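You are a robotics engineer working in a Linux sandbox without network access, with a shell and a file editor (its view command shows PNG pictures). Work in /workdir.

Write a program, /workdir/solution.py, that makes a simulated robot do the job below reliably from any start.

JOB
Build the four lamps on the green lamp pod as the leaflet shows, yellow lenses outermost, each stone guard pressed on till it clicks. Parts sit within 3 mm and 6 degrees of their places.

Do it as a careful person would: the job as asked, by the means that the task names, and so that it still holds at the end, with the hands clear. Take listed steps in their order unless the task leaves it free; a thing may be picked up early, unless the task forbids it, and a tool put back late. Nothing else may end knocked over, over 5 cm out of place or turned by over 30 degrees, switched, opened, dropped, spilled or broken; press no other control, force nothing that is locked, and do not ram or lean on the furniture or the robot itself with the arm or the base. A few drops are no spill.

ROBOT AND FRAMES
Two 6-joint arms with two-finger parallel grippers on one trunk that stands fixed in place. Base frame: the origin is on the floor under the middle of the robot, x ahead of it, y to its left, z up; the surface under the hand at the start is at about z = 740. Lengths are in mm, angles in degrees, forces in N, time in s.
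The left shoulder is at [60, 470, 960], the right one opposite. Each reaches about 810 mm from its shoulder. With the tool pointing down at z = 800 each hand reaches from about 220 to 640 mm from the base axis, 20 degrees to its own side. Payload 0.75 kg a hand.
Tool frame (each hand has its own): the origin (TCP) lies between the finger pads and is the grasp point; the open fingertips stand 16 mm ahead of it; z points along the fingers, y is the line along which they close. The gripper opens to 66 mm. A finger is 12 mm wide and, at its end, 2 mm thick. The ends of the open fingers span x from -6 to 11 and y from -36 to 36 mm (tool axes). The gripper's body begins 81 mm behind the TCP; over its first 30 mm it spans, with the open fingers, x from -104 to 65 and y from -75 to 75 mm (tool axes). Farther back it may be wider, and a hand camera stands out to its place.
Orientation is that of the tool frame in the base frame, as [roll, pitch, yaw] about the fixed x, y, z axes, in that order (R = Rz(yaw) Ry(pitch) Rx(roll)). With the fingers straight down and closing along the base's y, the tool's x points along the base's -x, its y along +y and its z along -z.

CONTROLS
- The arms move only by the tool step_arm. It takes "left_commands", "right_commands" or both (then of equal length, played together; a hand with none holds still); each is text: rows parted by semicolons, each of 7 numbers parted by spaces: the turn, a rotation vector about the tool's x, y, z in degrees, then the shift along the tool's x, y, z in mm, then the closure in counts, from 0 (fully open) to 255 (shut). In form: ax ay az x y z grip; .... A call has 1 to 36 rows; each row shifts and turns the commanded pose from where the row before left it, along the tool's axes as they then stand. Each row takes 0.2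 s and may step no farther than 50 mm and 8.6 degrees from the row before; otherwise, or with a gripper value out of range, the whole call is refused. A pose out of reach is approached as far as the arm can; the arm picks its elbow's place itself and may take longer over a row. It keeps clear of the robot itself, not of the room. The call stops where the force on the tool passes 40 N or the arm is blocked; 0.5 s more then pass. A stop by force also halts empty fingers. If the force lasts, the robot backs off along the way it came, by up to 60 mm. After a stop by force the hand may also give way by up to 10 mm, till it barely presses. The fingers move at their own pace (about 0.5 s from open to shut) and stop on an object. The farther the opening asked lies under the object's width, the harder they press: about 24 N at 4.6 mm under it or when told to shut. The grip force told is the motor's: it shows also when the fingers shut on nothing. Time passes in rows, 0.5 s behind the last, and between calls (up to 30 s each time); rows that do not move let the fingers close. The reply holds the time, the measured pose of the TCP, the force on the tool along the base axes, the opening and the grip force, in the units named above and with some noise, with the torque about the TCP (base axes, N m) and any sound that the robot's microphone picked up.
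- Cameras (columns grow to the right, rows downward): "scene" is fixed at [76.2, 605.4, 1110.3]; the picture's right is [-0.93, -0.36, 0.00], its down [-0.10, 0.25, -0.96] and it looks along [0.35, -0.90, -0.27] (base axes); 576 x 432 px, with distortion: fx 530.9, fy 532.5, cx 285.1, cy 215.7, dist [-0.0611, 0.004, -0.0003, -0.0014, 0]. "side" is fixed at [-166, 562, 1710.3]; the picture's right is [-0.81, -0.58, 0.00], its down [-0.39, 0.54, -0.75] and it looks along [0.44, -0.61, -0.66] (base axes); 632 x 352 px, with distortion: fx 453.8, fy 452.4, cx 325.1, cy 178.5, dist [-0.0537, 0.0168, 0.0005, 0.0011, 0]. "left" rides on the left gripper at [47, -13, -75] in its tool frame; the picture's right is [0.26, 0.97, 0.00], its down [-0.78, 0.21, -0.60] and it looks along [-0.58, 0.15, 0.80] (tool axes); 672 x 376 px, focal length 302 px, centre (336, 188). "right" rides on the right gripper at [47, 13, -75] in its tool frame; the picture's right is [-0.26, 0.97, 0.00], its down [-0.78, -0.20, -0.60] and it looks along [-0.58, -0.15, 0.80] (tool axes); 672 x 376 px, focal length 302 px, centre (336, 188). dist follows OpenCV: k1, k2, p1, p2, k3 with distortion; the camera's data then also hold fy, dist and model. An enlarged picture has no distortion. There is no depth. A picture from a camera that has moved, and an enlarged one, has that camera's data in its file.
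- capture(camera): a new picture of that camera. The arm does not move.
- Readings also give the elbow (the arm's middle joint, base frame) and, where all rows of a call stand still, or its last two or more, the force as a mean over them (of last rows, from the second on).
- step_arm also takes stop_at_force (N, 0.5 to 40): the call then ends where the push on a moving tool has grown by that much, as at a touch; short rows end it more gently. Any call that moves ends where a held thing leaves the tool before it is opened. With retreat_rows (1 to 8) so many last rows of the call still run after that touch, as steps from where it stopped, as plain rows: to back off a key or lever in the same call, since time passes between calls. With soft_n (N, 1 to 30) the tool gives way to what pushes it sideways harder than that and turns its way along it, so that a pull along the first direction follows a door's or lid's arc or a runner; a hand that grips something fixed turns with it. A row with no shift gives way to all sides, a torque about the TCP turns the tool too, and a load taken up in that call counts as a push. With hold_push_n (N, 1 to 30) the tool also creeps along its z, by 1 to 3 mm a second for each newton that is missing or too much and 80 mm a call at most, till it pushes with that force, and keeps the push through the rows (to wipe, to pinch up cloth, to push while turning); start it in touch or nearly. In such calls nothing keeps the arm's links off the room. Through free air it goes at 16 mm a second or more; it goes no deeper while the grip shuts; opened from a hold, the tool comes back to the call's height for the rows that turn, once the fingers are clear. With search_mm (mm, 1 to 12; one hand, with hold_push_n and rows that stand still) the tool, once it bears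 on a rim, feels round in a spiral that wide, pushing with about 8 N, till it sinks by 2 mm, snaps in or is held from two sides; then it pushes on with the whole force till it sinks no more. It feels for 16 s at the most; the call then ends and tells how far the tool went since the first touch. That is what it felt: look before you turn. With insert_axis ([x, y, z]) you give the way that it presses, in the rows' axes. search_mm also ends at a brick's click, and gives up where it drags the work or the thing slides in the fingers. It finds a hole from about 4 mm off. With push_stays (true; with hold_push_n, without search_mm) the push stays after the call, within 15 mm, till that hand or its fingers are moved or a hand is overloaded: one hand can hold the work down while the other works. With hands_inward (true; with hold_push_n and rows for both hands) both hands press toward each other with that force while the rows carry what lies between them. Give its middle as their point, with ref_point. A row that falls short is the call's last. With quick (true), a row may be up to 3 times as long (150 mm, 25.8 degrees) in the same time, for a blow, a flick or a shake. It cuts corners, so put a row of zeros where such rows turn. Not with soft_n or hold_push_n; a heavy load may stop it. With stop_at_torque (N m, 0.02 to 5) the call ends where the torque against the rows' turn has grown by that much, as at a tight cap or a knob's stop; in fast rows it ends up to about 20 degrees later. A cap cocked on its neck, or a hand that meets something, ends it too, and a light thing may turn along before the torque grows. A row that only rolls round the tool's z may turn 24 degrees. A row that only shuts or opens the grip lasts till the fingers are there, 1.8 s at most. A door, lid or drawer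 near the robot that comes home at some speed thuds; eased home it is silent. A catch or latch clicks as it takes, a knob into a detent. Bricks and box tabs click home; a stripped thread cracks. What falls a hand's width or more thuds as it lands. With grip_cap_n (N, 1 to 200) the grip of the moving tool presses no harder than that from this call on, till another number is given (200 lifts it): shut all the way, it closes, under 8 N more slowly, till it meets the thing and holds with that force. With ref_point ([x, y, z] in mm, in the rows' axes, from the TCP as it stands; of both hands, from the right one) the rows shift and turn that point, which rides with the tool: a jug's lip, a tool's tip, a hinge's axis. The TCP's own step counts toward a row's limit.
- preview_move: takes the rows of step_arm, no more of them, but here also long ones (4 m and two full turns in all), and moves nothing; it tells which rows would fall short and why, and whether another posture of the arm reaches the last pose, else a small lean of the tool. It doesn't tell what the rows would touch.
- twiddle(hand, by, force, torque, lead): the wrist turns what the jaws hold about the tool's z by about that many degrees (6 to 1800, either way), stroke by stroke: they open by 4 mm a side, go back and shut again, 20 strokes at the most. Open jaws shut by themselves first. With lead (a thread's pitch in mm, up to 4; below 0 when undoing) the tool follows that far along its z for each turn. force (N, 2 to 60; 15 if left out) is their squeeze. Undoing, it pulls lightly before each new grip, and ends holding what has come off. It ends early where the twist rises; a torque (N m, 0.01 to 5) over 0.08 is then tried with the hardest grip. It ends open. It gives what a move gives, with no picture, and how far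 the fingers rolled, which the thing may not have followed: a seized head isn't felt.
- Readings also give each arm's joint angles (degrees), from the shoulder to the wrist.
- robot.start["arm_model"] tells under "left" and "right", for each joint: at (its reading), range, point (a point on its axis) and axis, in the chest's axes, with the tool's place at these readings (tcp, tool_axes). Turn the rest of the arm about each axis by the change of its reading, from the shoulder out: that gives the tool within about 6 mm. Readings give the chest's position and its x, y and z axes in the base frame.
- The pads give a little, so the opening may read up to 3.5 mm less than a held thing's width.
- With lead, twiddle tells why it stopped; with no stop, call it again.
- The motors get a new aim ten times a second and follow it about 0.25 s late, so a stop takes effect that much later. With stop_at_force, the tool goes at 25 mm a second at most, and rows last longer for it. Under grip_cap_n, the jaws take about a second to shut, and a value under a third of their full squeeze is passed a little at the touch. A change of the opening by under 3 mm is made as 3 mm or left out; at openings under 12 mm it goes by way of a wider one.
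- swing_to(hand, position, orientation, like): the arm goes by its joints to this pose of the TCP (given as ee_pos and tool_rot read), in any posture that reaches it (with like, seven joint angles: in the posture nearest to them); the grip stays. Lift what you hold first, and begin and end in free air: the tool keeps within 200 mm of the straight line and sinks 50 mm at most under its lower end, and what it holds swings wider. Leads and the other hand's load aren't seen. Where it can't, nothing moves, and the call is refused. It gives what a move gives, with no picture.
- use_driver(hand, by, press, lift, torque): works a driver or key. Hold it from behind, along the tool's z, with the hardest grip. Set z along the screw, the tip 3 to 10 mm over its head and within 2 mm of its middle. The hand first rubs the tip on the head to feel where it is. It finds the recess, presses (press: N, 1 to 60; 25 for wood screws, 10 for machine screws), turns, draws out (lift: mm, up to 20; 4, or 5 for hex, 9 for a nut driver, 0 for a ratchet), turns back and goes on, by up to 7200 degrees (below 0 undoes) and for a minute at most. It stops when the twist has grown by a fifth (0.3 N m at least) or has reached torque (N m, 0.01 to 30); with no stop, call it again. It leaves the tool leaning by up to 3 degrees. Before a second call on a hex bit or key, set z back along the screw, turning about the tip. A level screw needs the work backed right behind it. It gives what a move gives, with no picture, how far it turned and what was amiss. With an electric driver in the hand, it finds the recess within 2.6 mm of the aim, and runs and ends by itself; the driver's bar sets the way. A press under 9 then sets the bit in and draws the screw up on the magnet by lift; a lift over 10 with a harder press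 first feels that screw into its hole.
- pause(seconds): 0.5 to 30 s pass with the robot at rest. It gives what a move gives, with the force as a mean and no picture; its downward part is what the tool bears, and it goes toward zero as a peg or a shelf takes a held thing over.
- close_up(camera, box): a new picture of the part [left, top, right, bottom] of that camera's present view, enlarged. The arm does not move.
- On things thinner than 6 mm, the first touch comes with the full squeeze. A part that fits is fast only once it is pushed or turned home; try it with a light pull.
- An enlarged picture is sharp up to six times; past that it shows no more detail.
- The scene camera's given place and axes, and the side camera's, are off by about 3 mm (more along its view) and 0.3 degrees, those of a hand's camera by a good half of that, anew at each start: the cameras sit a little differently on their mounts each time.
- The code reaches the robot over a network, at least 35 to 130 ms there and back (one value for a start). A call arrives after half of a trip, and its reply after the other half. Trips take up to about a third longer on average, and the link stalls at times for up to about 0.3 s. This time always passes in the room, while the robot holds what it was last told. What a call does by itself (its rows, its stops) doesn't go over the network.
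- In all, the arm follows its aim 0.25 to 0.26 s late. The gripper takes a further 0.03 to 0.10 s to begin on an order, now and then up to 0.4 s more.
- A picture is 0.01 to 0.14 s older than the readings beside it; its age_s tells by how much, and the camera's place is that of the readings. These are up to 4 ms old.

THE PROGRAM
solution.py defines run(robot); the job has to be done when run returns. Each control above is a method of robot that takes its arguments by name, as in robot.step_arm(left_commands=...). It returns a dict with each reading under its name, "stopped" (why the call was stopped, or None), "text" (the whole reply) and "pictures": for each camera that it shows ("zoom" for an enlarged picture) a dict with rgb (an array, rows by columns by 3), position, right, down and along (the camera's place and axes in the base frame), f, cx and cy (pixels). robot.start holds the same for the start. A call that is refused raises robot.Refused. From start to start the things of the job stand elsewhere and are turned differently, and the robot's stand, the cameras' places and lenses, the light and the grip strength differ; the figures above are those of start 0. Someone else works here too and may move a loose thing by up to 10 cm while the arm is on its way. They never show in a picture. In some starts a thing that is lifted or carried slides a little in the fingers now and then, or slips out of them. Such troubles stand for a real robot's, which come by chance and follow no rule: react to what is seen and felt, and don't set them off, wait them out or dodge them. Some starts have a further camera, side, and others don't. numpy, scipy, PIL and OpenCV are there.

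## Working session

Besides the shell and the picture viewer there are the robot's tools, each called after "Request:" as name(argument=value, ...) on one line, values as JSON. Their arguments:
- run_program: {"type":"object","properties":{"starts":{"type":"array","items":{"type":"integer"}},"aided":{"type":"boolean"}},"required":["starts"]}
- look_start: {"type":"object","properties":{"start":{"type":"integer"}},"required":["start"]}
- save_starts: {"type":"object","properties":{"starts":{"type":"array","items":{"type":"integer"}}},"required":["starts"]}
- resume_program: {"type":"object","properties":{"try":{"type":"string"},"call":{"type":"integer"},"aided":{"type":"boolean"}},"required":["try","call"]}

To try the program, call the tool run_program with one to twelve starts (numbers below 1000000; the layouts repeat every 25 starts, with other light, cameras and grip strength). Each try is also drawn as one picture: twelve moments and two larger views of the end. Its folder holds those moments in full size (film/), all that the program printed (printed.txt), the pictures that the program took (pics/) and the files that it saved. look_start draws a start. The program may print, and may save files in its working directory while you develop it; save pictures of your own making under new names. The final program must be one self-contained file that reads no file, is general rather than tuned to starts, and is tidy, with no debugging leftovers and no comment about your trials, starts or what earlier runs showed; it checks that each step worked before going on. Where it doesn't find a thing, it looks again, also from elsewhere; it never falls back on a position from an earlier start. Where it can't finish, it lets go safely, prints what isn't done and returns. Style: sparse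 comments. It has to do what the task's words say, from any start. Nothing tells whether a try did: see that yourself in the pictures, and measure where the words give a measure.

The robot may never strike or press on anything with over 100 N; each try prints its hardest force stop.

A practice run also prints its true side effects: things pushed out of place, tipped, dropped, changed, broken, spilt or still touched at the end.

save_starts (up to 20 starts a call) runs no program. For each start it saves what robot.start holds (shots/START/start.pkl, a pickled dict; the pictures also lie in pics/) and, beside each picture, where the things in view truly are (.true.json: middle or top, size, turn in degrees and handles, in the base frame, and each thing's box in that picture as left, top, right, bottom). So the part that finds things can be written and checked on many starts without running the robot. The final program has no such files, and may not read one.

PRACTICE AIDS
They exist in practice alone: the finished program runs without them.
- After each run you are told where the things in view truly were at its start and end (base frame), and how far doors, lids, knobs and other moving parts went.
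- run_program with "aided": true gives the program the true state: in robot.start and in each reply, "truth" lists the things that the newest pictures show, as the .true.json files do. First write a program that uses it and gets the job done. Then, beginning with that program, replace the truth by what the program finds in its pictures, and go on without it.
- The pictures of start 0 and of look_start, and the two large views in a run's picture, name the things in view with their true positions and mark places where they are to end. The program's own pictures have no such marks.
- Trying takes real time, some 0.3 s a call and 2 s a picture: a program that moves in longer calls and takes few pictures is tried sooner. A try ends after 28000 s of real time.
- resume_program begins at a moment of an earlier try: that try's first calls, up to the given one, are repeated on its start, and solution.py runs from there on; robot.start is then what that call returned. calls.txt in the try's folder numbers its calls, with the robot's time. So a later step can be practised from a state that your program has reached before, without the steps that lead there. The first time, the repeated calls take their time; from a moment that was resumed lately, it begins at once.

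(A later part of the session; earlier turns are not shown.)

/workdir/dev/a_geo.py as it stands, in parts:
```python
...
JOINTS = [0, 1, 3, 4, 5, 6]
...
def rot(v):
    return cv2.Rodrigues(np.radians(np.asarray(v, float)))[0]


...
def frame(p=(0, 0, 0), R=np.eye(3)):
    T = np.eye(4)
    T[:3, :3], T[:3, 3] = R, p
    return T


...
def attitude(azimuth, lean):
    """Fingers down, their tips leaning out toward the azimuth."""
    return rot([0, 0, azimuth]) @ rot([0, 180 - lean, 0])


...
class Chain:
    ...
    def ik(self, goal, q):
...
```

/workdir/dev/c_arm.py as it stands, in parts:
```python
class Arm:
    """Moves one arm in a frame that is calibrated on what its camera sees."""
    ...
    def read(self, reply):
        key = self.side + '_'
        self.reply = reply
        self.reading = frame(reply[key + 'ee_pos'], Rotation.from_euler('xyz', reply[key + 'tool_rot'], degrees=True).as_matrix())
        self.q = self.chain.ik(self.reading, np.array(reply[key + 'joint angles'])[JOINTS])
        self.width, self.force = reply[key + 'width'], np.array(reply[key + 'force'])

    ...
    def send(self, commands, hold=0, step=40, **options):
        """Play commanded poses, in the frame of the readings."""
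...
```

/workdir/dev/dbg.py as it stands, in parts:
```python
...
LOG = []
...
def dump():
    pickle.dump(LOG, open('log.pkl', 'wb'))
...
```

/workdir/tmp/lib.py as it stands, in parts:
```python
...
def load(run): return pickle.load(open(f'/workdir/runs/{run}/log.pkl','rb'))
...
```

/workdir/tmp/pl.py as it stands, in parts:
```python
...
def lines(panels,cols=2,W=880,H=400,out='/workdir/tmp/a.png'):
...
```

```bash
cd /workdir; cat dev/c_arm.py; cat dev/dbg.py; cat dev/e0.py; cat dev/e3.py; cat dev/e4.py; cat tmp/lib.py tmp/m.py tmp/pl.py
```

```text
class Arm:
    """Moves one arm in a frame that is calibrated on what its camera sees."""

    STIFFNESS = np.array([43, 245, 227, 78, 37, 10.4])
    MIDDLE = np.array([0, 30, 75, 0, 65, 0.])
    # Joint offsets, joint gains, shift of the whole arm, shift and turn of the hand.
    SIGMA = np.r_[[3.] * 6, [.01] * 6, 1, 1, 4, 1, 1, 1, .2, .2, .2]

    def __init__(self, robot, side):
        self.robot, self.side = robot, side
        self.sign = 1 if side == 'right' else -1
        self.chain = Chain(robot.start['arm_model'][side], np.array(robot.start['chest position']))
        self.shoulder = self.chain.points[1]
        self.read(robot.start)
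        self.command, self.grip = self.reading.copy(), 0
        self.stated_mount = inv(self.reading) @ self.camera_of(robot.start['pictures'][side])
        self.mount = frame([47.1, 12.5 * self.sign, -75.5], Rotation.from_euler('xyz', [-36.6, 0, 90 + 14.85 * self.sign], degrees=True).as_matrix())
        self.model = np.zeros(21)
        self.pod_sights, self.part_sights = [], []
        self.lag = np.array([.3, 0, -.5, 0, 0, 0])

    @staticmethod
    def camera_of(picture):
        R = Rotation.from_matrix(np.array([picture['right'], picture['down'], picture['along']]).T).as_matrix()
        return frame(picture['position'], R)

    def read(self, reply):
        key = self.side + '_'
        self.reply = reply
        self.reading = frame(reply[key + 'ee_pos'], Rotation.from_euler('xyz', reply[key + 'tool_rot'], degrees=True).as_matrix())
        self.q = self.chain.ik(self.reading, np.array(reply[key + 'joint angles'])[JOINTS])
        self.width, self.force = reply[key + 'width'], np.array(reply[key + 'force'])

    def true_pose(self, q, model=None):
        m = self.model if model is None else model
        return moved(self.chain.fk(q + m[:6] + m[6:12] * (q - self.MIDDLE)), m[12:15]) @ twist(m[15:21])

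    @property
    def pose(self):
        return self.true_pose(self.q)

    def azimuth(self, p):
        return np.degrees(np.arctan2(p[1] - self.shoulder[1], p[0] - self.shoulder[0]))

    def joints_for(self, T):
        m, az = self.model, self.azimuth(T[:3, 3])
        yaw = np.degrees(np.arctan2(-T[0, 1], T[1, 1]))
        turn = (az - yaw + 180) % 360 - 180
        q = self.chain.ik(moved(T @ inv(twist(m[15:])), -m[12:15]), [self.sign * az, 25, 85, 0, 70, self.sign * turn])
        return (q - m[:6] + m[6:12] * self.MIDDLE) / (1 + m[6:12])

    def margin(self, T):
        """How many degrees the joints keep from their limits at this pose; negative if out of reach."""
        q = self.joints_for(T)
        if norm(untwist(inv(T) @ self.true_pose(q))) > .5:
            return -99
        return min((q - self.chain.range[:, 0]).min(), (self.chain.range[:, 1] - q).min(), q[2] - 8, q[4] - 12)

    def aim_for(self, T):
        return self.chain.fk(self.joints_for(T) + self.lag)

    def send(self, commands, hold=0, step=40, **options):
        """Play commanded poses, in the frame of the readings."""
        rows = []
        for T in commands:
            d = untwist(inv(self.command) @ T)
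            n = int(max(1, np.ceil(norm(d[:3]) / step), np.ceil(norm(d[3:]) / 8)))
            rows += [[*d[3:] / n, *d[:3] @ rot(d[3:] * i / n) / n] for i in range(n)]
            self.command = T
        rows += [[0] * 6] * hold
        for i in range(0, len(rows), 36):
            text = ';'.join(' '.join('%.4f' % v for v in row) + ' %d' % self.grip for row in rows[i:i + 36])
            self.read(self.robot.step_arm(**{self.side + '_commands': text}, **options))
            if self.reply['stopped']:
                self.command = self.reading
                break
        return self.reply

    def go(self, *poses, **options):
        return self.send([self.aim_for(T) for T in poses], **options)

    def shift(self, d, **options):
        return self.send([moved(self.command, d)], **options)

    def open_to(self, width, hold=3):
        self.grip = int(np.clip(round(255 * (1 - width / 66)), 0, 255))
        return self.send([], hold=hold)

    def glide(self, command, beyond=()):
        """End on a command with every joint moving its usual way, so that friction leaves the same lag each time."""
        back = rot([0, 0, self.azimuth(command[:3, 3])]) @ [-8, -8, 8]
        path = [moved(self.command, 18 * UP)] if norm(self.command[:3, 3] - command[:3, 3]) < 25 else []
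        path += [moved(command, 1.5 * back + 8 * UP)] + [moved(command, k * back) for k in (1.5, 1, .6, .35, .2, .1, .05, 0)]
        return self.send(path + [moved(command, d) for d in beyond], hold=2)

    def settle(self, T, point=(0, 0, 0), tolerance=1., tries=4):
        """Bring a point of the tool to where it lies at pose T."""
        command = self.aim_for(T)
        for i in range(tries):
            self.glide(command)
            error = apply(T, point) - apply(self.pose, point)
            self.lag += .5 * (self.chain.ik(command, self.q) - self.q - self.lag)
            self.trace.append(error)
            if norm(error[:2]) < tolerance and abs(error[2]) < 2 * tolerance:
                break
            command = moved(command, error)
        return error

    trace = []

    def bearing(self, q, point, force):
        """The command with which the soft joints, held at q, exert this force at a point of the tool."""
        T, axes, points = self.chain.links(q)
        torque = np.cross(axes, (apply(T, point) - points) / 1000) @ force
        return self.chain.fk(q + self.lag + np.degrees(torque / self.STIFFNESS))

    def look(self, at=None, zoom=1.):
        """A picture, or an enlarged one round a point."""
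        if at is None:
            picture = self.robot.capture(camera=self.side)['pictures'][self.side]
        else:
            cam = apply(inv(self.pose @ self.mount), at)
            full, half = np.array([672, 376]), np.array([336, 188]) / zoom
            centre = np.clip(cam[:2] / cam[2] * 301.5 + full / 2, half, full - half)
            box = [int(round(v)) for v in np.r_[centre - half, centre + half]]
            picture = self.robot.close_up(camera=self.side, box=box)['pictures']['zoom']
        self.q = self.chain.ik(self.camera_of(picture) @ inv(self.stated_mount), self.q)
        return View(picture, self.pose @ self.mount, self.mount, self.width, self.q)

    def viewpoint(self, target, distance, azimuth, lean, above=22):
        """The tool's pose that shows the target in the free upper part of the picture."""
        R = attitude(azimuth, lean)
        ray = np.array([0, -np.sin(np.radians(above)), np.cos(np.radians(above))]) * distance
        return frame(target - R @ apply(self.mount, ray), R)

    def measure_mount(self, view):
        model, prior = finger_outline(view.width), inv(self.mount)
        start = view.search(model, prior, grid((5, .5), (5, .5), (6, 1.5)))
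        return view.fit(model, prior, [2, 2, 2, .12, .12, .12], start)

    def calibrate(self, pod, free):
        """Fit the joints' errors, and the pod's place if free, to all sightings. Returns the pod's pose."""
        def place(x):
            return pod @ twist([x[21], x[22], 0, 0, 0, x[23]])

        def errors(x):
            out = [x[:21] / self.SIGMA, x[21:] / ([50, 50, 10] if free else [.5, .5, .2])]
            for q, local, root in self.pod_sights:
                out.append(root @ untwist(inv(self.true_pose(q, x[:21]) @ self.mount @ local) @ place(x)))
            for q, local in self.part_sights:
                T = self.true_pose(q, x[:21]) @ self.mount @ local
                out.append([(T[2, 3] - TABLE) / 1., *np.degrees(T[:2, 2]) / 1.2])
            return np.concatenate(out)

        result = least_squares(errors, np.r_[self.model, 0, 0, 0], x_scale=np.r_[self.SIGMA, 3, 3, 1], loss='soft_l1', f_scale=2, max_nfev=25)
        self.model, self.result = result.x[:21], result
        return place(result.x) if free else pod

    def note_pod(self, view, fit):
        cov = fit.cov * .25 + np.diag([.3, .3, .3, .15, .15, .15]) ** 2
        self.pod_sights.append((view.q, fit.local, np.linalg.cholesky(np.linalg.inv(cov)).T))


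import pickle
np.set_printoptions(precision=2, suppress=True, linewidth=220)
LOG = []
def keep(tag, view, **kw):
    LOG.append(dict(tag=tag, pic=dict(rgb=view.raw, f=view.f, cx=view.centre[0] + .5, cy=view.centre[1] + .5), pose=view.pose, mount=view.mount, width=view.width, q=view.q, **kw))
def draw(view, *fits):
    im = cv2.resize(view.raw[:, :, ::-1], None, fx=2, fy=2, interpolation=cv2.INTER_CUBIC)
    cs, _ = cv2.findContours(cv2.resize(view.hidden, None, fx=2, fy=2), cv2.RETR_LIST, cv2.CHAIN_APPROX_NONE); cv2.drawContours(im, cs, -1, (255, 120, 0), 1)
    for f in fits:
        if f is None: continue
        for p in f.edges[0]: cv2.circle(im, (int(p[0] * 2 + 1), int(p[1] * 2 + 1)), 2, (0, 0, 255), -1)
        for p in f.edges[1]: cv2.circle(im, (int(p[0] * 2 + 1), int(p[1] * 2 + 1)), 2, (0, 255, 0), -1)
    return im
def dump():
    pickle.dump(LOG, open('log.pkl', 'wb'))
def extra(r):
    return {k: v for k, v in r.items() if not (k.startswith(('left_', 'right_', 'chest', 'right joints', 'left joints')) or k in ('text', 'truth', 'pictures', 'time', 'stops so far')) and v is not None}

def calibrate(A):
    pod = None
    for x in (520, 600, 440, 680):
        A.go(A.viewpoint([x, -160, POD_TOP], 340, 0, 8), hold=3)
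        v = A.look()
        m = A.measure_mount(v)
        if m.cover > .6: A.mount = inv(m.local); v.mount = A.mount; v.pose = A.pose @ A.mount
        v.hide_fingers(); f = find_pod(v); keep('pod0', v)
        if f: break
    A.note_pod(v, f); pod = A.calibrate(frame([*f.p[:2], POD_TOP]), True)
    for d, az, lean in ((260, -15, 15), (230, 25, 10), (240, 55, 20), (170, 40, 32), (170, 10, 20), (300, 30, -5)):
        T = A.viewpoint(pod[:3, 3], d, az, lean)
        if A.margin(T) < 2: print('skip', d, az, lean); continue
        A.go(T, hold=3); v = A.look(pod[:3, 3], d / 150); v.hide_fingers(); keep('pod', v, pod=pod)
        prior = inv(v.pose) @ pod
        f = v.fit(POD, prior, [10, 10, 10, 3, 3, 3], v.search(POD, prior, grid((20, 1), (20, 1))))
        print('pod', untwist(inv(pod) @ f.world), round(f.cover, 2), round(f.seen, 2))
        if f.cover > .6: A.note_pod(v, f); pod = A.calibrate(pod, True)
    print(A.model[:6], untwist(pod))
    return pod

GRIP = {'reflector': (11.5, 2), 'yellow': (12.5, 1.5), 'white': (12.5, 1.5), 'guard': (9, 7)}
def grasp_pose(kind, p, az, lean):
    depth, gap = GRIP[kind]; R = attitude(az, lean)
    pad = np.array([3, 0, depth]); low = min((R @ ([x, 0, 15.7] - pad))[2] for x in (-1.3, 8.35))
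    return frame(p + (gap - low) * UP - R @ pad, R)
N = [0]
def save(tag, v, *fits):
    N[0] += 1; cv2.imwrite('d%03d_%s.jpg' % (N[0], tag), draw(v, *fits))

def pick(A, kind, guess, lean):
    S = SHAPES[kind]; az = A.azimuth(guess)
    A.grip = int(255 * (1 - (2 * S.radius + 18) / 66))
    A.go(A.viewpoint(guess, 150, az, lean, 18), hold=3)
    v = A.look(guess, 2); v.hide_fingers(); prior = inv(v.pose) @ frame(guess)
    st = v.search(S, prior, grid((24, 1), (24, 1)))
    f = v.fit(S, st, [10, 10, 2, .7, .7, .01]); keep('see_' + kind, v, world=f.world); save('see_' + kind, v, f)
    print(kind, 'seen', untwist(f.world), round(f.cover, 2), round(f.seen, 2))
    G = grasp_pose(kind, np.r_[f.p[:2], TABLE], az, lean); up = S.height + 6 - GRIP[kind][1]
    A.trace = []; A.settle(moved(G, up * UP), tolerance=1.2); print('  settle', *A.trace, A.lag)
    A.shift(-up * UP, step=6, hold=2); print('  down err', A.pose[:3, 3] - G[:3, 3], A.force)
    v = A.look(f.p, 2); v.hide_fingers(); f2 = v.fit(S, inv(v.pose) @ f.world, [3, 3, 2, .7, .7, .01]); keep('at_' + kind, v, world=f2.world); save('at_' + kind, v, f2)
    print('  at', untwist(f2.world), round(f2.cover, 2))
    A.open_to(0, 5); print('  grip', A.width, A.reply['right_grasp_force'], extra(A.reply))
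    held = inv(A.pose) @ frame(f2.p, rot([0, 0, az])); held[1, 3] = 0
    A.shift(70 * UP, step=20, hold=2)
    v = A.look(apply(A.pose @ held, [0, 0, 0]), 2); v.hide_fingers(); h = see_held(v, S, held); keep('held_' + kind, v, world=h.world); save('held_' + kind, v, h)
    print('  held', untwist(inv(held) @ A.mount @ h.local), round(h.cover, 2), round(h.seen, 2), A.width, np.sqrt(np.diag(h.cov)))
    return A.mount @ h.local

def see_held(v, S, held):
    prior = inv(v.mount) @ held
    return v.fit(S, prior, [3, .7, 3, .7, 5, .01], v.search(S, prior, grid((4, .5), (0, 1), (4, .5), (0, 1), (6, 3))))

def place(A, kind, held, pod, k, lean, below, base, top, seat, err=(0, 0)):
    S = SHAPES[kind]; B = SOCKET if below is None else SHAPES[below]
    c = apply(pod, [0, SOCKETS[k], 0]); az = A.azimuth(c)
    def pose(p): return frame(p, rot([0, 0, az])) @ inv(held)
    A.go(pose(c + (top + 28) * UP), hold=3)
    def both(tag, c):
        nonlocal held
        v = A.look(apply(A.pose @ held, [0, 0, -5]), 1.8); v.hide_fingers(); h = see_held(v, S, held); d = untwist(inv(held) @ A.mount @ h.local); held = A.mount @ h.local
        v.hide(apply(h.local, S.cloud), 3); prior = inv(v.pose) @ frame(c + base * UP)
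        t = v.fit(B, prior, [3, 3, 1, .5, .5, .01], v.search(B, prior, grid((4, .5), (4, .5)))); keep(tag + kind, v, world=h.world, target=t.world, below=below); save(tag + kind, v, h, t)
        print('  ' + tag, 'held d', d, round(h.cover, 2), 'target', t.p - c - base * UP, round(t.cover, 2), round(t.seen, 2), 'rel', h.p - t.p, 'tilt %.1f' % tilt(h.world))
        return t.p - base * UP
    c = both('over_', c)
    e = rot([0, 0, az]) @ [*err, 0]
    A.trace = []; A.settle(pose(c + e + (top + 5) * UP), held[:3, 3], .6); print('  settle', *A.trace)
    both('hover_', c); f0 = A.force
    A.shift(-(top + 5 - seat + 4) * UP, step=3, hold=2); print('  down', apply(A.pose, held[:3, 3]) - c, A.force - f0, extra(A.reply))
    both('down_', c)
    if kind == 'guard':
        for i in range(6):
            A.shift(-9 * UP, step=5, hold=2); print('  press', apply(A.pose, held[:3, 3]) - c, A.force - f0, A.width, extra(A.reply))
        both('pressed_', c)
        A.shift(50 * UP, step=12, hold=1); print('  relax', apply(A.pose, held[:3, 3]) - c, A.force - f0)
    A.open_to(2 * S.radius + 12); print('  open', extra(A.reply))
    A.shift(50 * UP, step=15, hold=2)
    v = A.look(c + seat * UP, 2); v.hide_fingers(); prior = inv(v.pose) @ frame(c + seat * UP)
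    f = v.fit(S, prior, [3, 3, 3, 4, 4, .01], v.search(S, prior, grid((5, .5), (5, .5), (6, 1)))); keep('set_' + kind, v, world=f.world); save('set_' + kind, v, f)
    print('  set', f.p - c, 'tilt %.1f' % tilt(f.world), round(f.cover, 2))

import builtins
def quiet(f, *a, **k):
    p = builtins.print; builtins.print = lambda *a, **k: None
    try: return f(*a, **k)
    finally: builtins.print = p

def see_held(v, S, held):
    prior = inv(v.mount) @ held
    steps = frame([0, 0, 6]) @ grid((3, .6), (0, 1), (3, .6), (0, 1), (30, 2.5)) @ frame([0, 0, -6])
    return v.fit(S, v.search(S, prior, steps), [3, .7, 3, .7, 5, .01])

def trial(A, kind, held, pod, k, lean, below, base, top, seat, err, slope, release=False):
    S = SHAPES[kind]; B = SOCKET if below is None else SHAPES[below]
    c = apply(pod, [0, SOCKETS[k], 0]); az = A.azimuth(c); Z = rot([0, 0, az])
    def pose(p): return frame(p, Z) @ inv(held)
    A.go(pose(c + (top + 28) * UP), hold=3)
    def both(tag, c, target=True):
        nonlocal held
        v = A.look(apply(A.pose @ held, [0, 0, -8]), 2); v.hide_fingers(); h = see_held(v, S, held); held = A.mount @ h.local
        v.hide(apply(h.local, S.cloud), 3); prior = inv(v.pose) @ frame(c + base * UP)
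        t = v.fit(B, prior, [3, 3, .7, .5, .5, .01], v.search(B, prior, grid((6, .4), (6, .4)))) if target else None
        keep(tag + kind, v, world=h.world, target=t and t.world, below=below); save(tag + kind, v, h, t)
        return h, t
    h, t = both('over_', c); c = t.p - base * UP
    A.trace = []; A.settle(pose(c + Z @ [*err, 0] + (top + 3.5) * UP), held[:3, 3], .5, 5); f0 = A.force
    e0 = (apply(A.pose, held[:3, 3]) - c) @ Z; depth = e0[2] - seat + 1.5; n = int(depth / 1.3)
    s = np.linspace(0, depth, n + 1)[1:]; lead = e0[2] - top
    A.send([moved(A.command, Z @ [slope * np.clip(d - lead + 1, 0, 5), 0, -d]) for d in s], hold=2)
    e1 = (apply(A.pose, held[:3, 3]) - c) @ Z
    h2, _ = both('down_', c, False); ok = h2.p[2] - c[2] < seat + 2.5 and tilt(h2.world) < 6
    print(kind, 'OK  ' if ok else 'FAIL', 'slope', slope, 'n', len(A.trace), 'hover', e0[:2], '%.1f' % (e0[2] - top), 'end', e1[:2], 'seen', (h2.p - c) @ Z, 'tilt %.0f' % tilt(h2.world), 'fz %.0f' % (A.force - f0)[2], 'cov %.2f %.2f' % (h.cover, t.cover), 'tz %.1f' % (c[2] - 760), extra(A.reply) or '')
    if release and kind == 'guard':
        q0 = A.q.copy(); pt = apply(held, [0, 0, 10])
        for F in (4, 8, 12, 16, 20, 24, 28):
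            A.send([A.bearing(q0, pt, [0, 0, -F])], step=5, hold=2); print('  press', F, (apply(A.pose, held[:3, 3]) - c) @ Z, (A.force - f0) @ Z, A.width, extra(A.reply))
        print(A.reply['text'])
        h2, _ = both('pressed_', c, False); print('  seen', (h2.p - c) @ Z, tilt(h2.world))
        A.send([A.bearing(A.q, pt, [0, 0, 0])], step=10, hold=2)
    if release: A.open_to(2 * S.radius + 12)
    A.shift(40 * UP, step=8)
    return held, ok

def run(robot):
    R, L = Arm(robot, 'right'), Arm(robot, 'left')
    truth = robot.start['truth']; lean = 15; k = 1
    try:
        L.send([frame([250, 420, 900], attitude(0, 0))])
        pod = quiet(calibrate, R)
        px = [t['centre'][0] + 98 for t in truth if t['name'] == 'red terminal'][0]
        def nearest(name):
            truth = robot.capture(camera='side')['truth']
            t = min((t for t in truth if t['name'] == name and t['centre'][2] < 755), key=lambda t: abs(np.hypot(t['centre'][0] - 60, t['centre'][1] + 470) - 480))
            return apply(pod, [t['centre'][0] - px, t['centre'][1] + 160, -20])
        def fetch(kind, name):
            g = nearest(name); R.go(R.viewpoint(g, 150, R.azimuth(g), lean)); g = nearest(name)
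            return quiet(pick, R, kind, g, lean), g
        held, g = fetch('reflector', 'reflector')
        for e in ((-2, 0), (2, 0), (0, 2)): held, ok = trial(R, 'reflector', held, pod, k, lean, None, 0, 9, 0, e, 0)
        trial(R, 'reflector', held, pod, k, lean, None, 0, 9, 0, (0, 0), 0, True)
        for kind, name, below, base, top, seat in (('yellow', 'yellow lamp lens', 'reflector', 0, 13, 6.5), ('guard', 'stone guard', 'yellow', 6.5, 15.5, 3)):
            held, g = fetch(kind, name); h0 = held
            T = [((x, 0), 0) for x in (-2.5, -1.6, -.8, 0, .8)] + [((x, 0), .5) for x in (-3, -2, -1, 0)] + [((-1, y), .3) for y in (-1.6, -.8, .8, 1.6)]
            for e, sl in T:
                held, ok = trial(R, kind, held, pod, k, lean, below, base, top, seat, e, sl)
                if norm(untwist(inv(h0) @ held)[3:]) > 6:
                    az = R.azimuth(g); P = frame(g + 3 * UP, rot([0, 0, az])) @ inv(h0); R.go(moved(P, 60 * UP)); R.go(P, step=10, hold=2); R.open_to(60); R.shift(50 * UP)
                    held = h0 = quiet(pick, R, kind, g, lean)
            trial(R, kind, held, pod, k, lean, below, base, top, seat, (-1, 0), .3, True)
    finally:
        dump()
def run(robot):
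    R = Arm(robot, 'right'); L = Arm(robot, 'left'); D = []
    try:
        L.send([frame([250, 420, 900], attitude(0, 0))])
        T = frame([500, -190, 830], attitude(32, 15)); R.send([T], hold=3); q0 = R.chain.ik(T, R.q)
        for j, st in ((0, .1), (1, .15), (2, .12), (3, .1), (4, .1)):
            q = q0.copy(); R.send([R.chain.fk(q)], hold=2)
            for d in [1] * 12 + [-1] * 24 + [1] * 14:
                q[j] += d * st; R.send([R.chain.fk(q)], hold=1); D.append((j, q - q0, R.q - q0, np.array(R.reply['right_joint angles'])[JOINTS] - q0, R.reply['time'], R.force))
        LOG.append(dict(D=D))
    finally:
        dump()
import sys,glob
for f in ('a_geo','b_vis','c_arm','dbg'): exec(open(f'/workdir/dev/{f}.py').read())
sys.path[:0]=['/workdir/tmp']; from mont import tile
def load(run): return pickle.load(open(f'/workdir/runs/{run}/log.pkl','rb'))
def view(l,m=3):
    v=View(l['pic'],l['pose'],l['mount'],l['width'],l['q']); v.hide_fingers(m); return v
def crop(im,v,T,r=130):
    u=(v.project(apply(T,[0,0,8]))*2).astype(int); r=int(v.f/T[2,3]*27*2); im=cv2.copyMakeBorder(im,r,r,r,r,0); return im[u[1]:u[1]+2*r,u[0]:u[0]+2*r]
import sys,glob; sys.path[:0]=['/workdir/tmp']
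from mont import *
run=sys.argv[1]; fs=[]
for a in sys.argv[2:]: fs+=sorted(glob.glob(f'/workdir/runs/{run}/{a}'))
ims=[]
for f in fs:
    im=cv2.imread(f); cv2.putText(im,f.split('/')[-1][:-4],(8,im.shape[0]//14),0,im.shape[0]/500,(255,255,255),2); ims.append(im)
n=len(ims); cols=1 if n==1 else 2 if n<=6 else 3 if n<=12 else 4; w=[0,1344,800,600,480][cols]
cv2.imwrite('/workdir/tmp/a.png',tile(ims,cols,w,int(w*.56)))
import numpy as np,cv2
COL=[(0,0,255),(0,160,0),(255,0,0),(0,170,220),(200,0,200),(120,120,0),(0,0,0),(150,150,150)]
def lines(panels,cols=2,W=880,H=400,out='/workdir/tmp/a.png'):
    rows=(len(panels)+cols-1)//cols; im=np.full((rows*H,cols*W,3),255,np.uint8)
    for k,(title,series) in enumerate(panels):
        ox,oy=k%cols*W,k//cols*H; S=[(np.arange(len(s)),np.asarray(s,float)) if not isinstance(s,tuple) else (np.asarray(s[0],float),np.asarray(s[1],float)) for s in series]
        x0=min(s[0].min() for s in S);x1=max(s[0].max() for s in S);y0=min(s[1].min() for s in S);y1=max(s[1].max() for s in S)+1e-9
        P=lambda x,y:(int(ox+55+(x-x0)/(x1-x0+1e-9)*(W-70)),int(oy+H-25-(y-y0)/(y1-y0)*(H-50)))
        def ticks(a,b):
            s=10**np.floor(np.log10((b-a)/3+1e-9)); s*=1 if (b-a)/s<9 else 2 if (b-a)/s<18 else 5; return np.arange(np.ceil(a/s)*s,b,s)
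        for y in ticks(y0,y1): cv2.line(im,P(x0,y),P(x1,y),(225,)*3); cv2.putText(im,'%.3g'%round(y,6),(ox+3,P(x0,y)[1]+4),0,.42,(0,0,0))
        for x in ticks(x0,x1): cv2.line(im,P(x,y0),P(x,y1),(235,)*3); cv2.putText(im,'%.3g'%round(x,6),(P(x,y0)[0]-8,oy+H-8),0,.42,(0,0,0))
        for i,(x,y) in enumerate(S):
            p=np.array([P(a,b) for a,b in zip(x,y)]); cv2.polylines(im,[p],False,COL[i%8],1,cv2.LINE_AA)
            for a in p: cv2.circle(im,tuple(map(int,a)),2,COL[i%8],-1)
        cv2.putText(im,title,(ox+60,oy+17),0,.55,(0,0,0),1)
    cv2.imwrite(out,im)
```

```bash
cd /workdir; cat > tmp/j3.py <<'E'
exec(open('/workdir/tmp/lib.py').read())
from pl import lines
D=load('012_start4')[0]['D']
P=[]
for j in range(5):
    d=[x for x in D if x[0]==j]
    c=np.array([x[1] for x in d]); q=np.array([x[2] for x in d])
    P.append(('joint %d: cmd(black), q0 r,q1 g,q2 b,q3 y,q4 m,q5 c'%j,[q[:,i] for i in range(6)]+[c[:,j]]))
lines(P)
E
python tmp/j3.py; cat runs/012_start4/calls.txt | head -20
```

```text
1 3.0 s step_arm
2 5.8 s step_arm
3 6.9 s step_arm
4 7.9 s step_arm
5 8.8 s step_arm
6 9.8 s step_arm
7 10.7 s step_arm
8 11.7 s step_arm
9 12.7 s step_arm
10 13.6 s step_arm
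11 14.6 s step_arm
12 15.5 s step_arm
13 16.5 s step_arm
14 17.4 s step_arm
15 18.4 s step_arm
16 19.3 s step_arm
17 20.3 s step_arm
18 21.2 s step_arm
19 22.2 s step_arm
20 23.1 s step_arm
```

View /workdir/tmp/a.png

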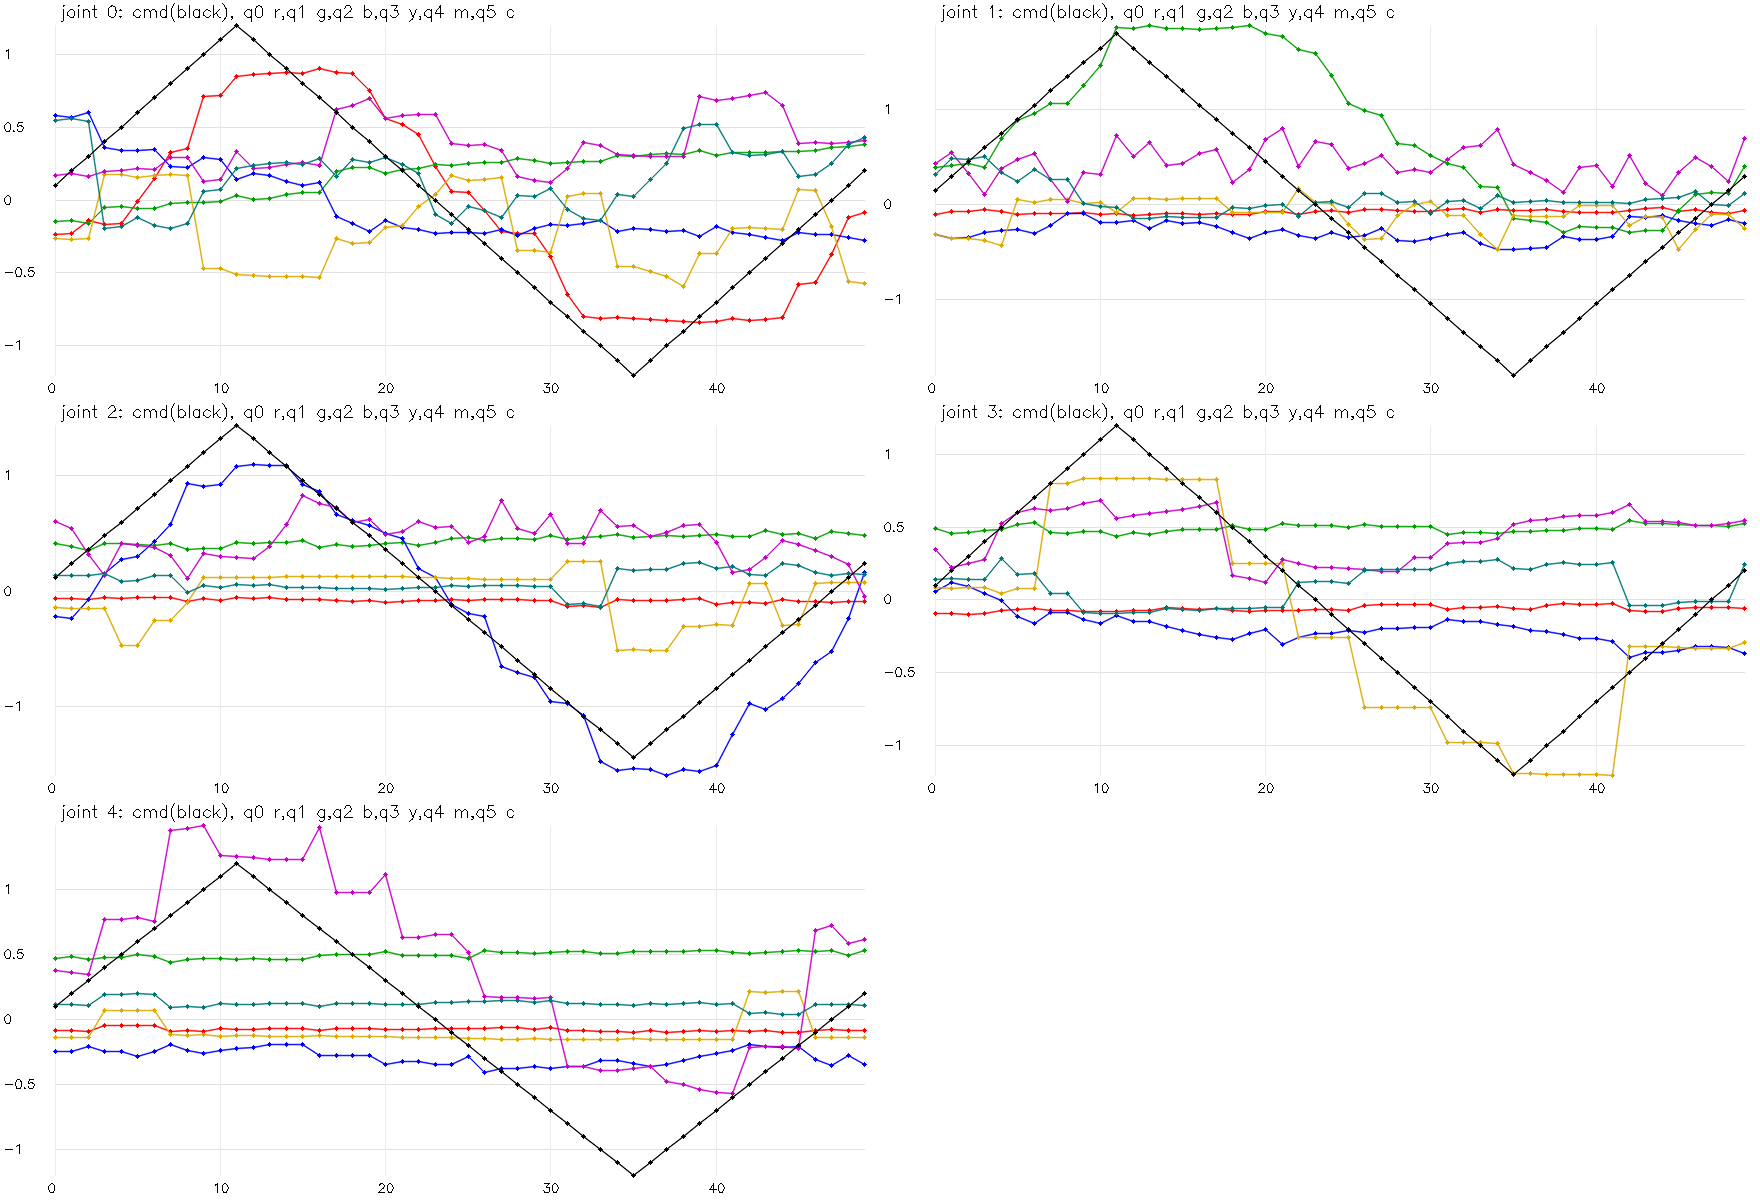

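```bash
cd /workdir; cat > dev/e5.py <<'E'
def run(robot):
    R = Arm(robot, 'right'); L = Arm(robot, 'left'); D = []
    try:
        L.send([frame([250, 420, 900], attitude(0, 0))])
        for j, (p, az, lean, ax) in enumerate((([500, -470, 850], 0, 0, 2), ([500, -470, 850], 0, 0, 1), ([500, -190, 850], 32, 0, 2), ([500, -190, 850], 32, 15, 2), ([500, -470, 850], 0, 20, 1))):
            T = frame(p, attitude(az, lean)); R.send([T], hold=3); q0 = R.chain.ik(T, R.q)
            for d in np.arange(60) * .1:
                C = T @ frame([0, 0, -190]) @ frame(R=rot(np.eye(3)[ax] * d)) @ frame([0, 0, 190])
                R.send([C], hold=1); D.append((j, R.chain.ik(C, q0) - q0, R.q - q0, np.array(R.reply['right_joint angles'])[JOINTS] - q0, C, R.reading))
        print(R.reply['text'])
        print(robot.preview_move(right_commands='0 0 0.3 0 0 0 0')['text'])
        LOG.append(dict(D=D))
    finally:
        dump()
E
cat dev/a_geo.py dev/b_vis.py dev/c_arm.py dev/dbg.py dev/e0.py dev/e5.py > solution.py
```

```text
(no output)
```

Request:
run_program(starts=[4], aided=true)

```text
start 4: the program ran to its end; ended at 301 s after 307 calls; force stops 0; side effects: none; picture: runs/013_start4/film.png
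truly, at the start (base frame, mm): reflector middle [382.0, 39.0, 746.0], turned 91.0 degrees; yellow lamp lens middle [503.0, -363.0, 746.0], turned 85.0 degrees; reflector middle [336.0, -185.0, 746.0], turned 91.0 degrees; white lamp lens middle [254.0, -165.0, 746.0], turned -104.0 degrees; reflector middle [313.0, 82.0, 746.0], turned -53.0 degrees; white lamp lens middle [351.0, -41.0, 746.0], turned -151.0 degrees; reflector middle [357.0, -390.0, 746.0], turned -179.0 degrees; yellow lamp lens middle [436.0, -6.0, 746.0], turned 171.0 degrees; stone guard middle [406.0, -134.0, 750.0], turned -66.0 degrees; stone guard middle [374.0, -303.0, 750.0], turned -12.0 degrees; stone guard middle [436.0, -224.0, 750.0], turned 84.0 degrees; stone guard middle [300.0, -413.0, 750.0], turned -94.0 degrees; red terminal middle [417.0, 145.0, 767.0], turned -90.0 degrees; black terminal middle [463.0, 145.0, 767.0], turned -90.0 degrees; lamp pod middle [515.0, -160.0, 755.0], turned -90.0 degrees; terminal board middle [462.0, 145.0, 746.0], turned -90.0 degrees
truly, at the end (base frame, mm): reflector middle [382.0, 39.0, 746.0], turned 91.0 degrees; yellow lamp lens middle [503.0, -363.0, 746.0], turned 85.0 degrees; reflector middle [336.0, -185.0, 746.0], turned 91.0 degrees; white lamp lens middle [254.0, -165.0, 746.0], turned -104.0 degrees; reflector middle [313.0, 82.0, 746.0], turned -53.0 degrees; white lamp lens middle [351.0, -41.0, 746.0], turned -151.0 degrees; reflector middle [357.0, -390.0, 746.0], turned -179.0 degrees; yellow lamp lens middle [436.0, -6.0, 746.0], turned 171.0 degrees; stone guard middle [406.0, -134.0, 750.0], turned -66.0 degrees; stone guard middle [374.0, -303.0, 750.0], turned -12.0 degrees; stone guard middle [436.0, -224.0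, 750.0], turned 84.0 degrees; stone guard middle [300.0, -413.0, 750.0], turned -94.0 degrees; cell strap middle [325.0, 340.0, 749.0], turned -90.0 degrees; green cell middle [405.0, 407.0, 759.0], turned -90.0 degrees; green cell middle [405.0, 453.0, 759.0], turned -90.0 degrees; green cell middle [405.0, 361.0, 759.0], turned -90.0 degrees
time: 301.2
left_ee_pos: [249.5, 415.3, 899.6]
left_tool_rot: [-178.5, 0.0, 180.0]
left_force: [0.3, 0.0, -0.1]
left_wrist_torque: [0.03, -0.01, -0.01]
left_width: 66.0
left_grasp_force: 0.0
left_joint angles: [14.6, -22.1, 0.0, 144.6, 1.8, 57.2, 13.6]
left_elbow: [4.0, 485.0, 1259.9]
right_ee_pos: [483.8, -467.7, 842.0]
right_tool_rot: [179.6, 13.7, -180.0]
right_force: [-0.2, 0.2, -1.0]
right_wrist_torque: [0.01, 0.05, -0.03]
right_width: 66.0
right_grasp_force: 0.1
right_joint angles: [0.1, 17.4, 0.0, 112.5, 0.6, 36.5, -0.4]
right_elbow: [207.1, -470.2, 1228.1]
right joints allow a turn about the tool's z of: [170.0, -170.0]
chest position: [-0.4, 0.0, 960.2]
chest axes: [[1.0, 0.0, 0.0], [0.0, 1.0, 0.0], [0.0, 0.0, 1.0]]
every row is in reach
```

```bash
cd /workdir; cat > tmp/j3.py <<'E'
exec(open('/workdir/tmp/lib.py').read())
from pl import lines
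D=load('013_start4')[0]['D']
P=[]
for j in range(5):
    d=[x for x in D if x[0]==j]
    c=np.array([x[1] for x in d]); q=np.array([x[2] for x in d]); k=abs(c[-1]).argmax()
    P.append(('test %d: cmd(black), q0 r,q1 g,q2 b,q3 y,q4 m,q5 c'%j,[q[:,i] for i in range(6)]+[c[:,k]]))
lines(P)
E
python tmp/j3.py
```

```text
(no output)
```

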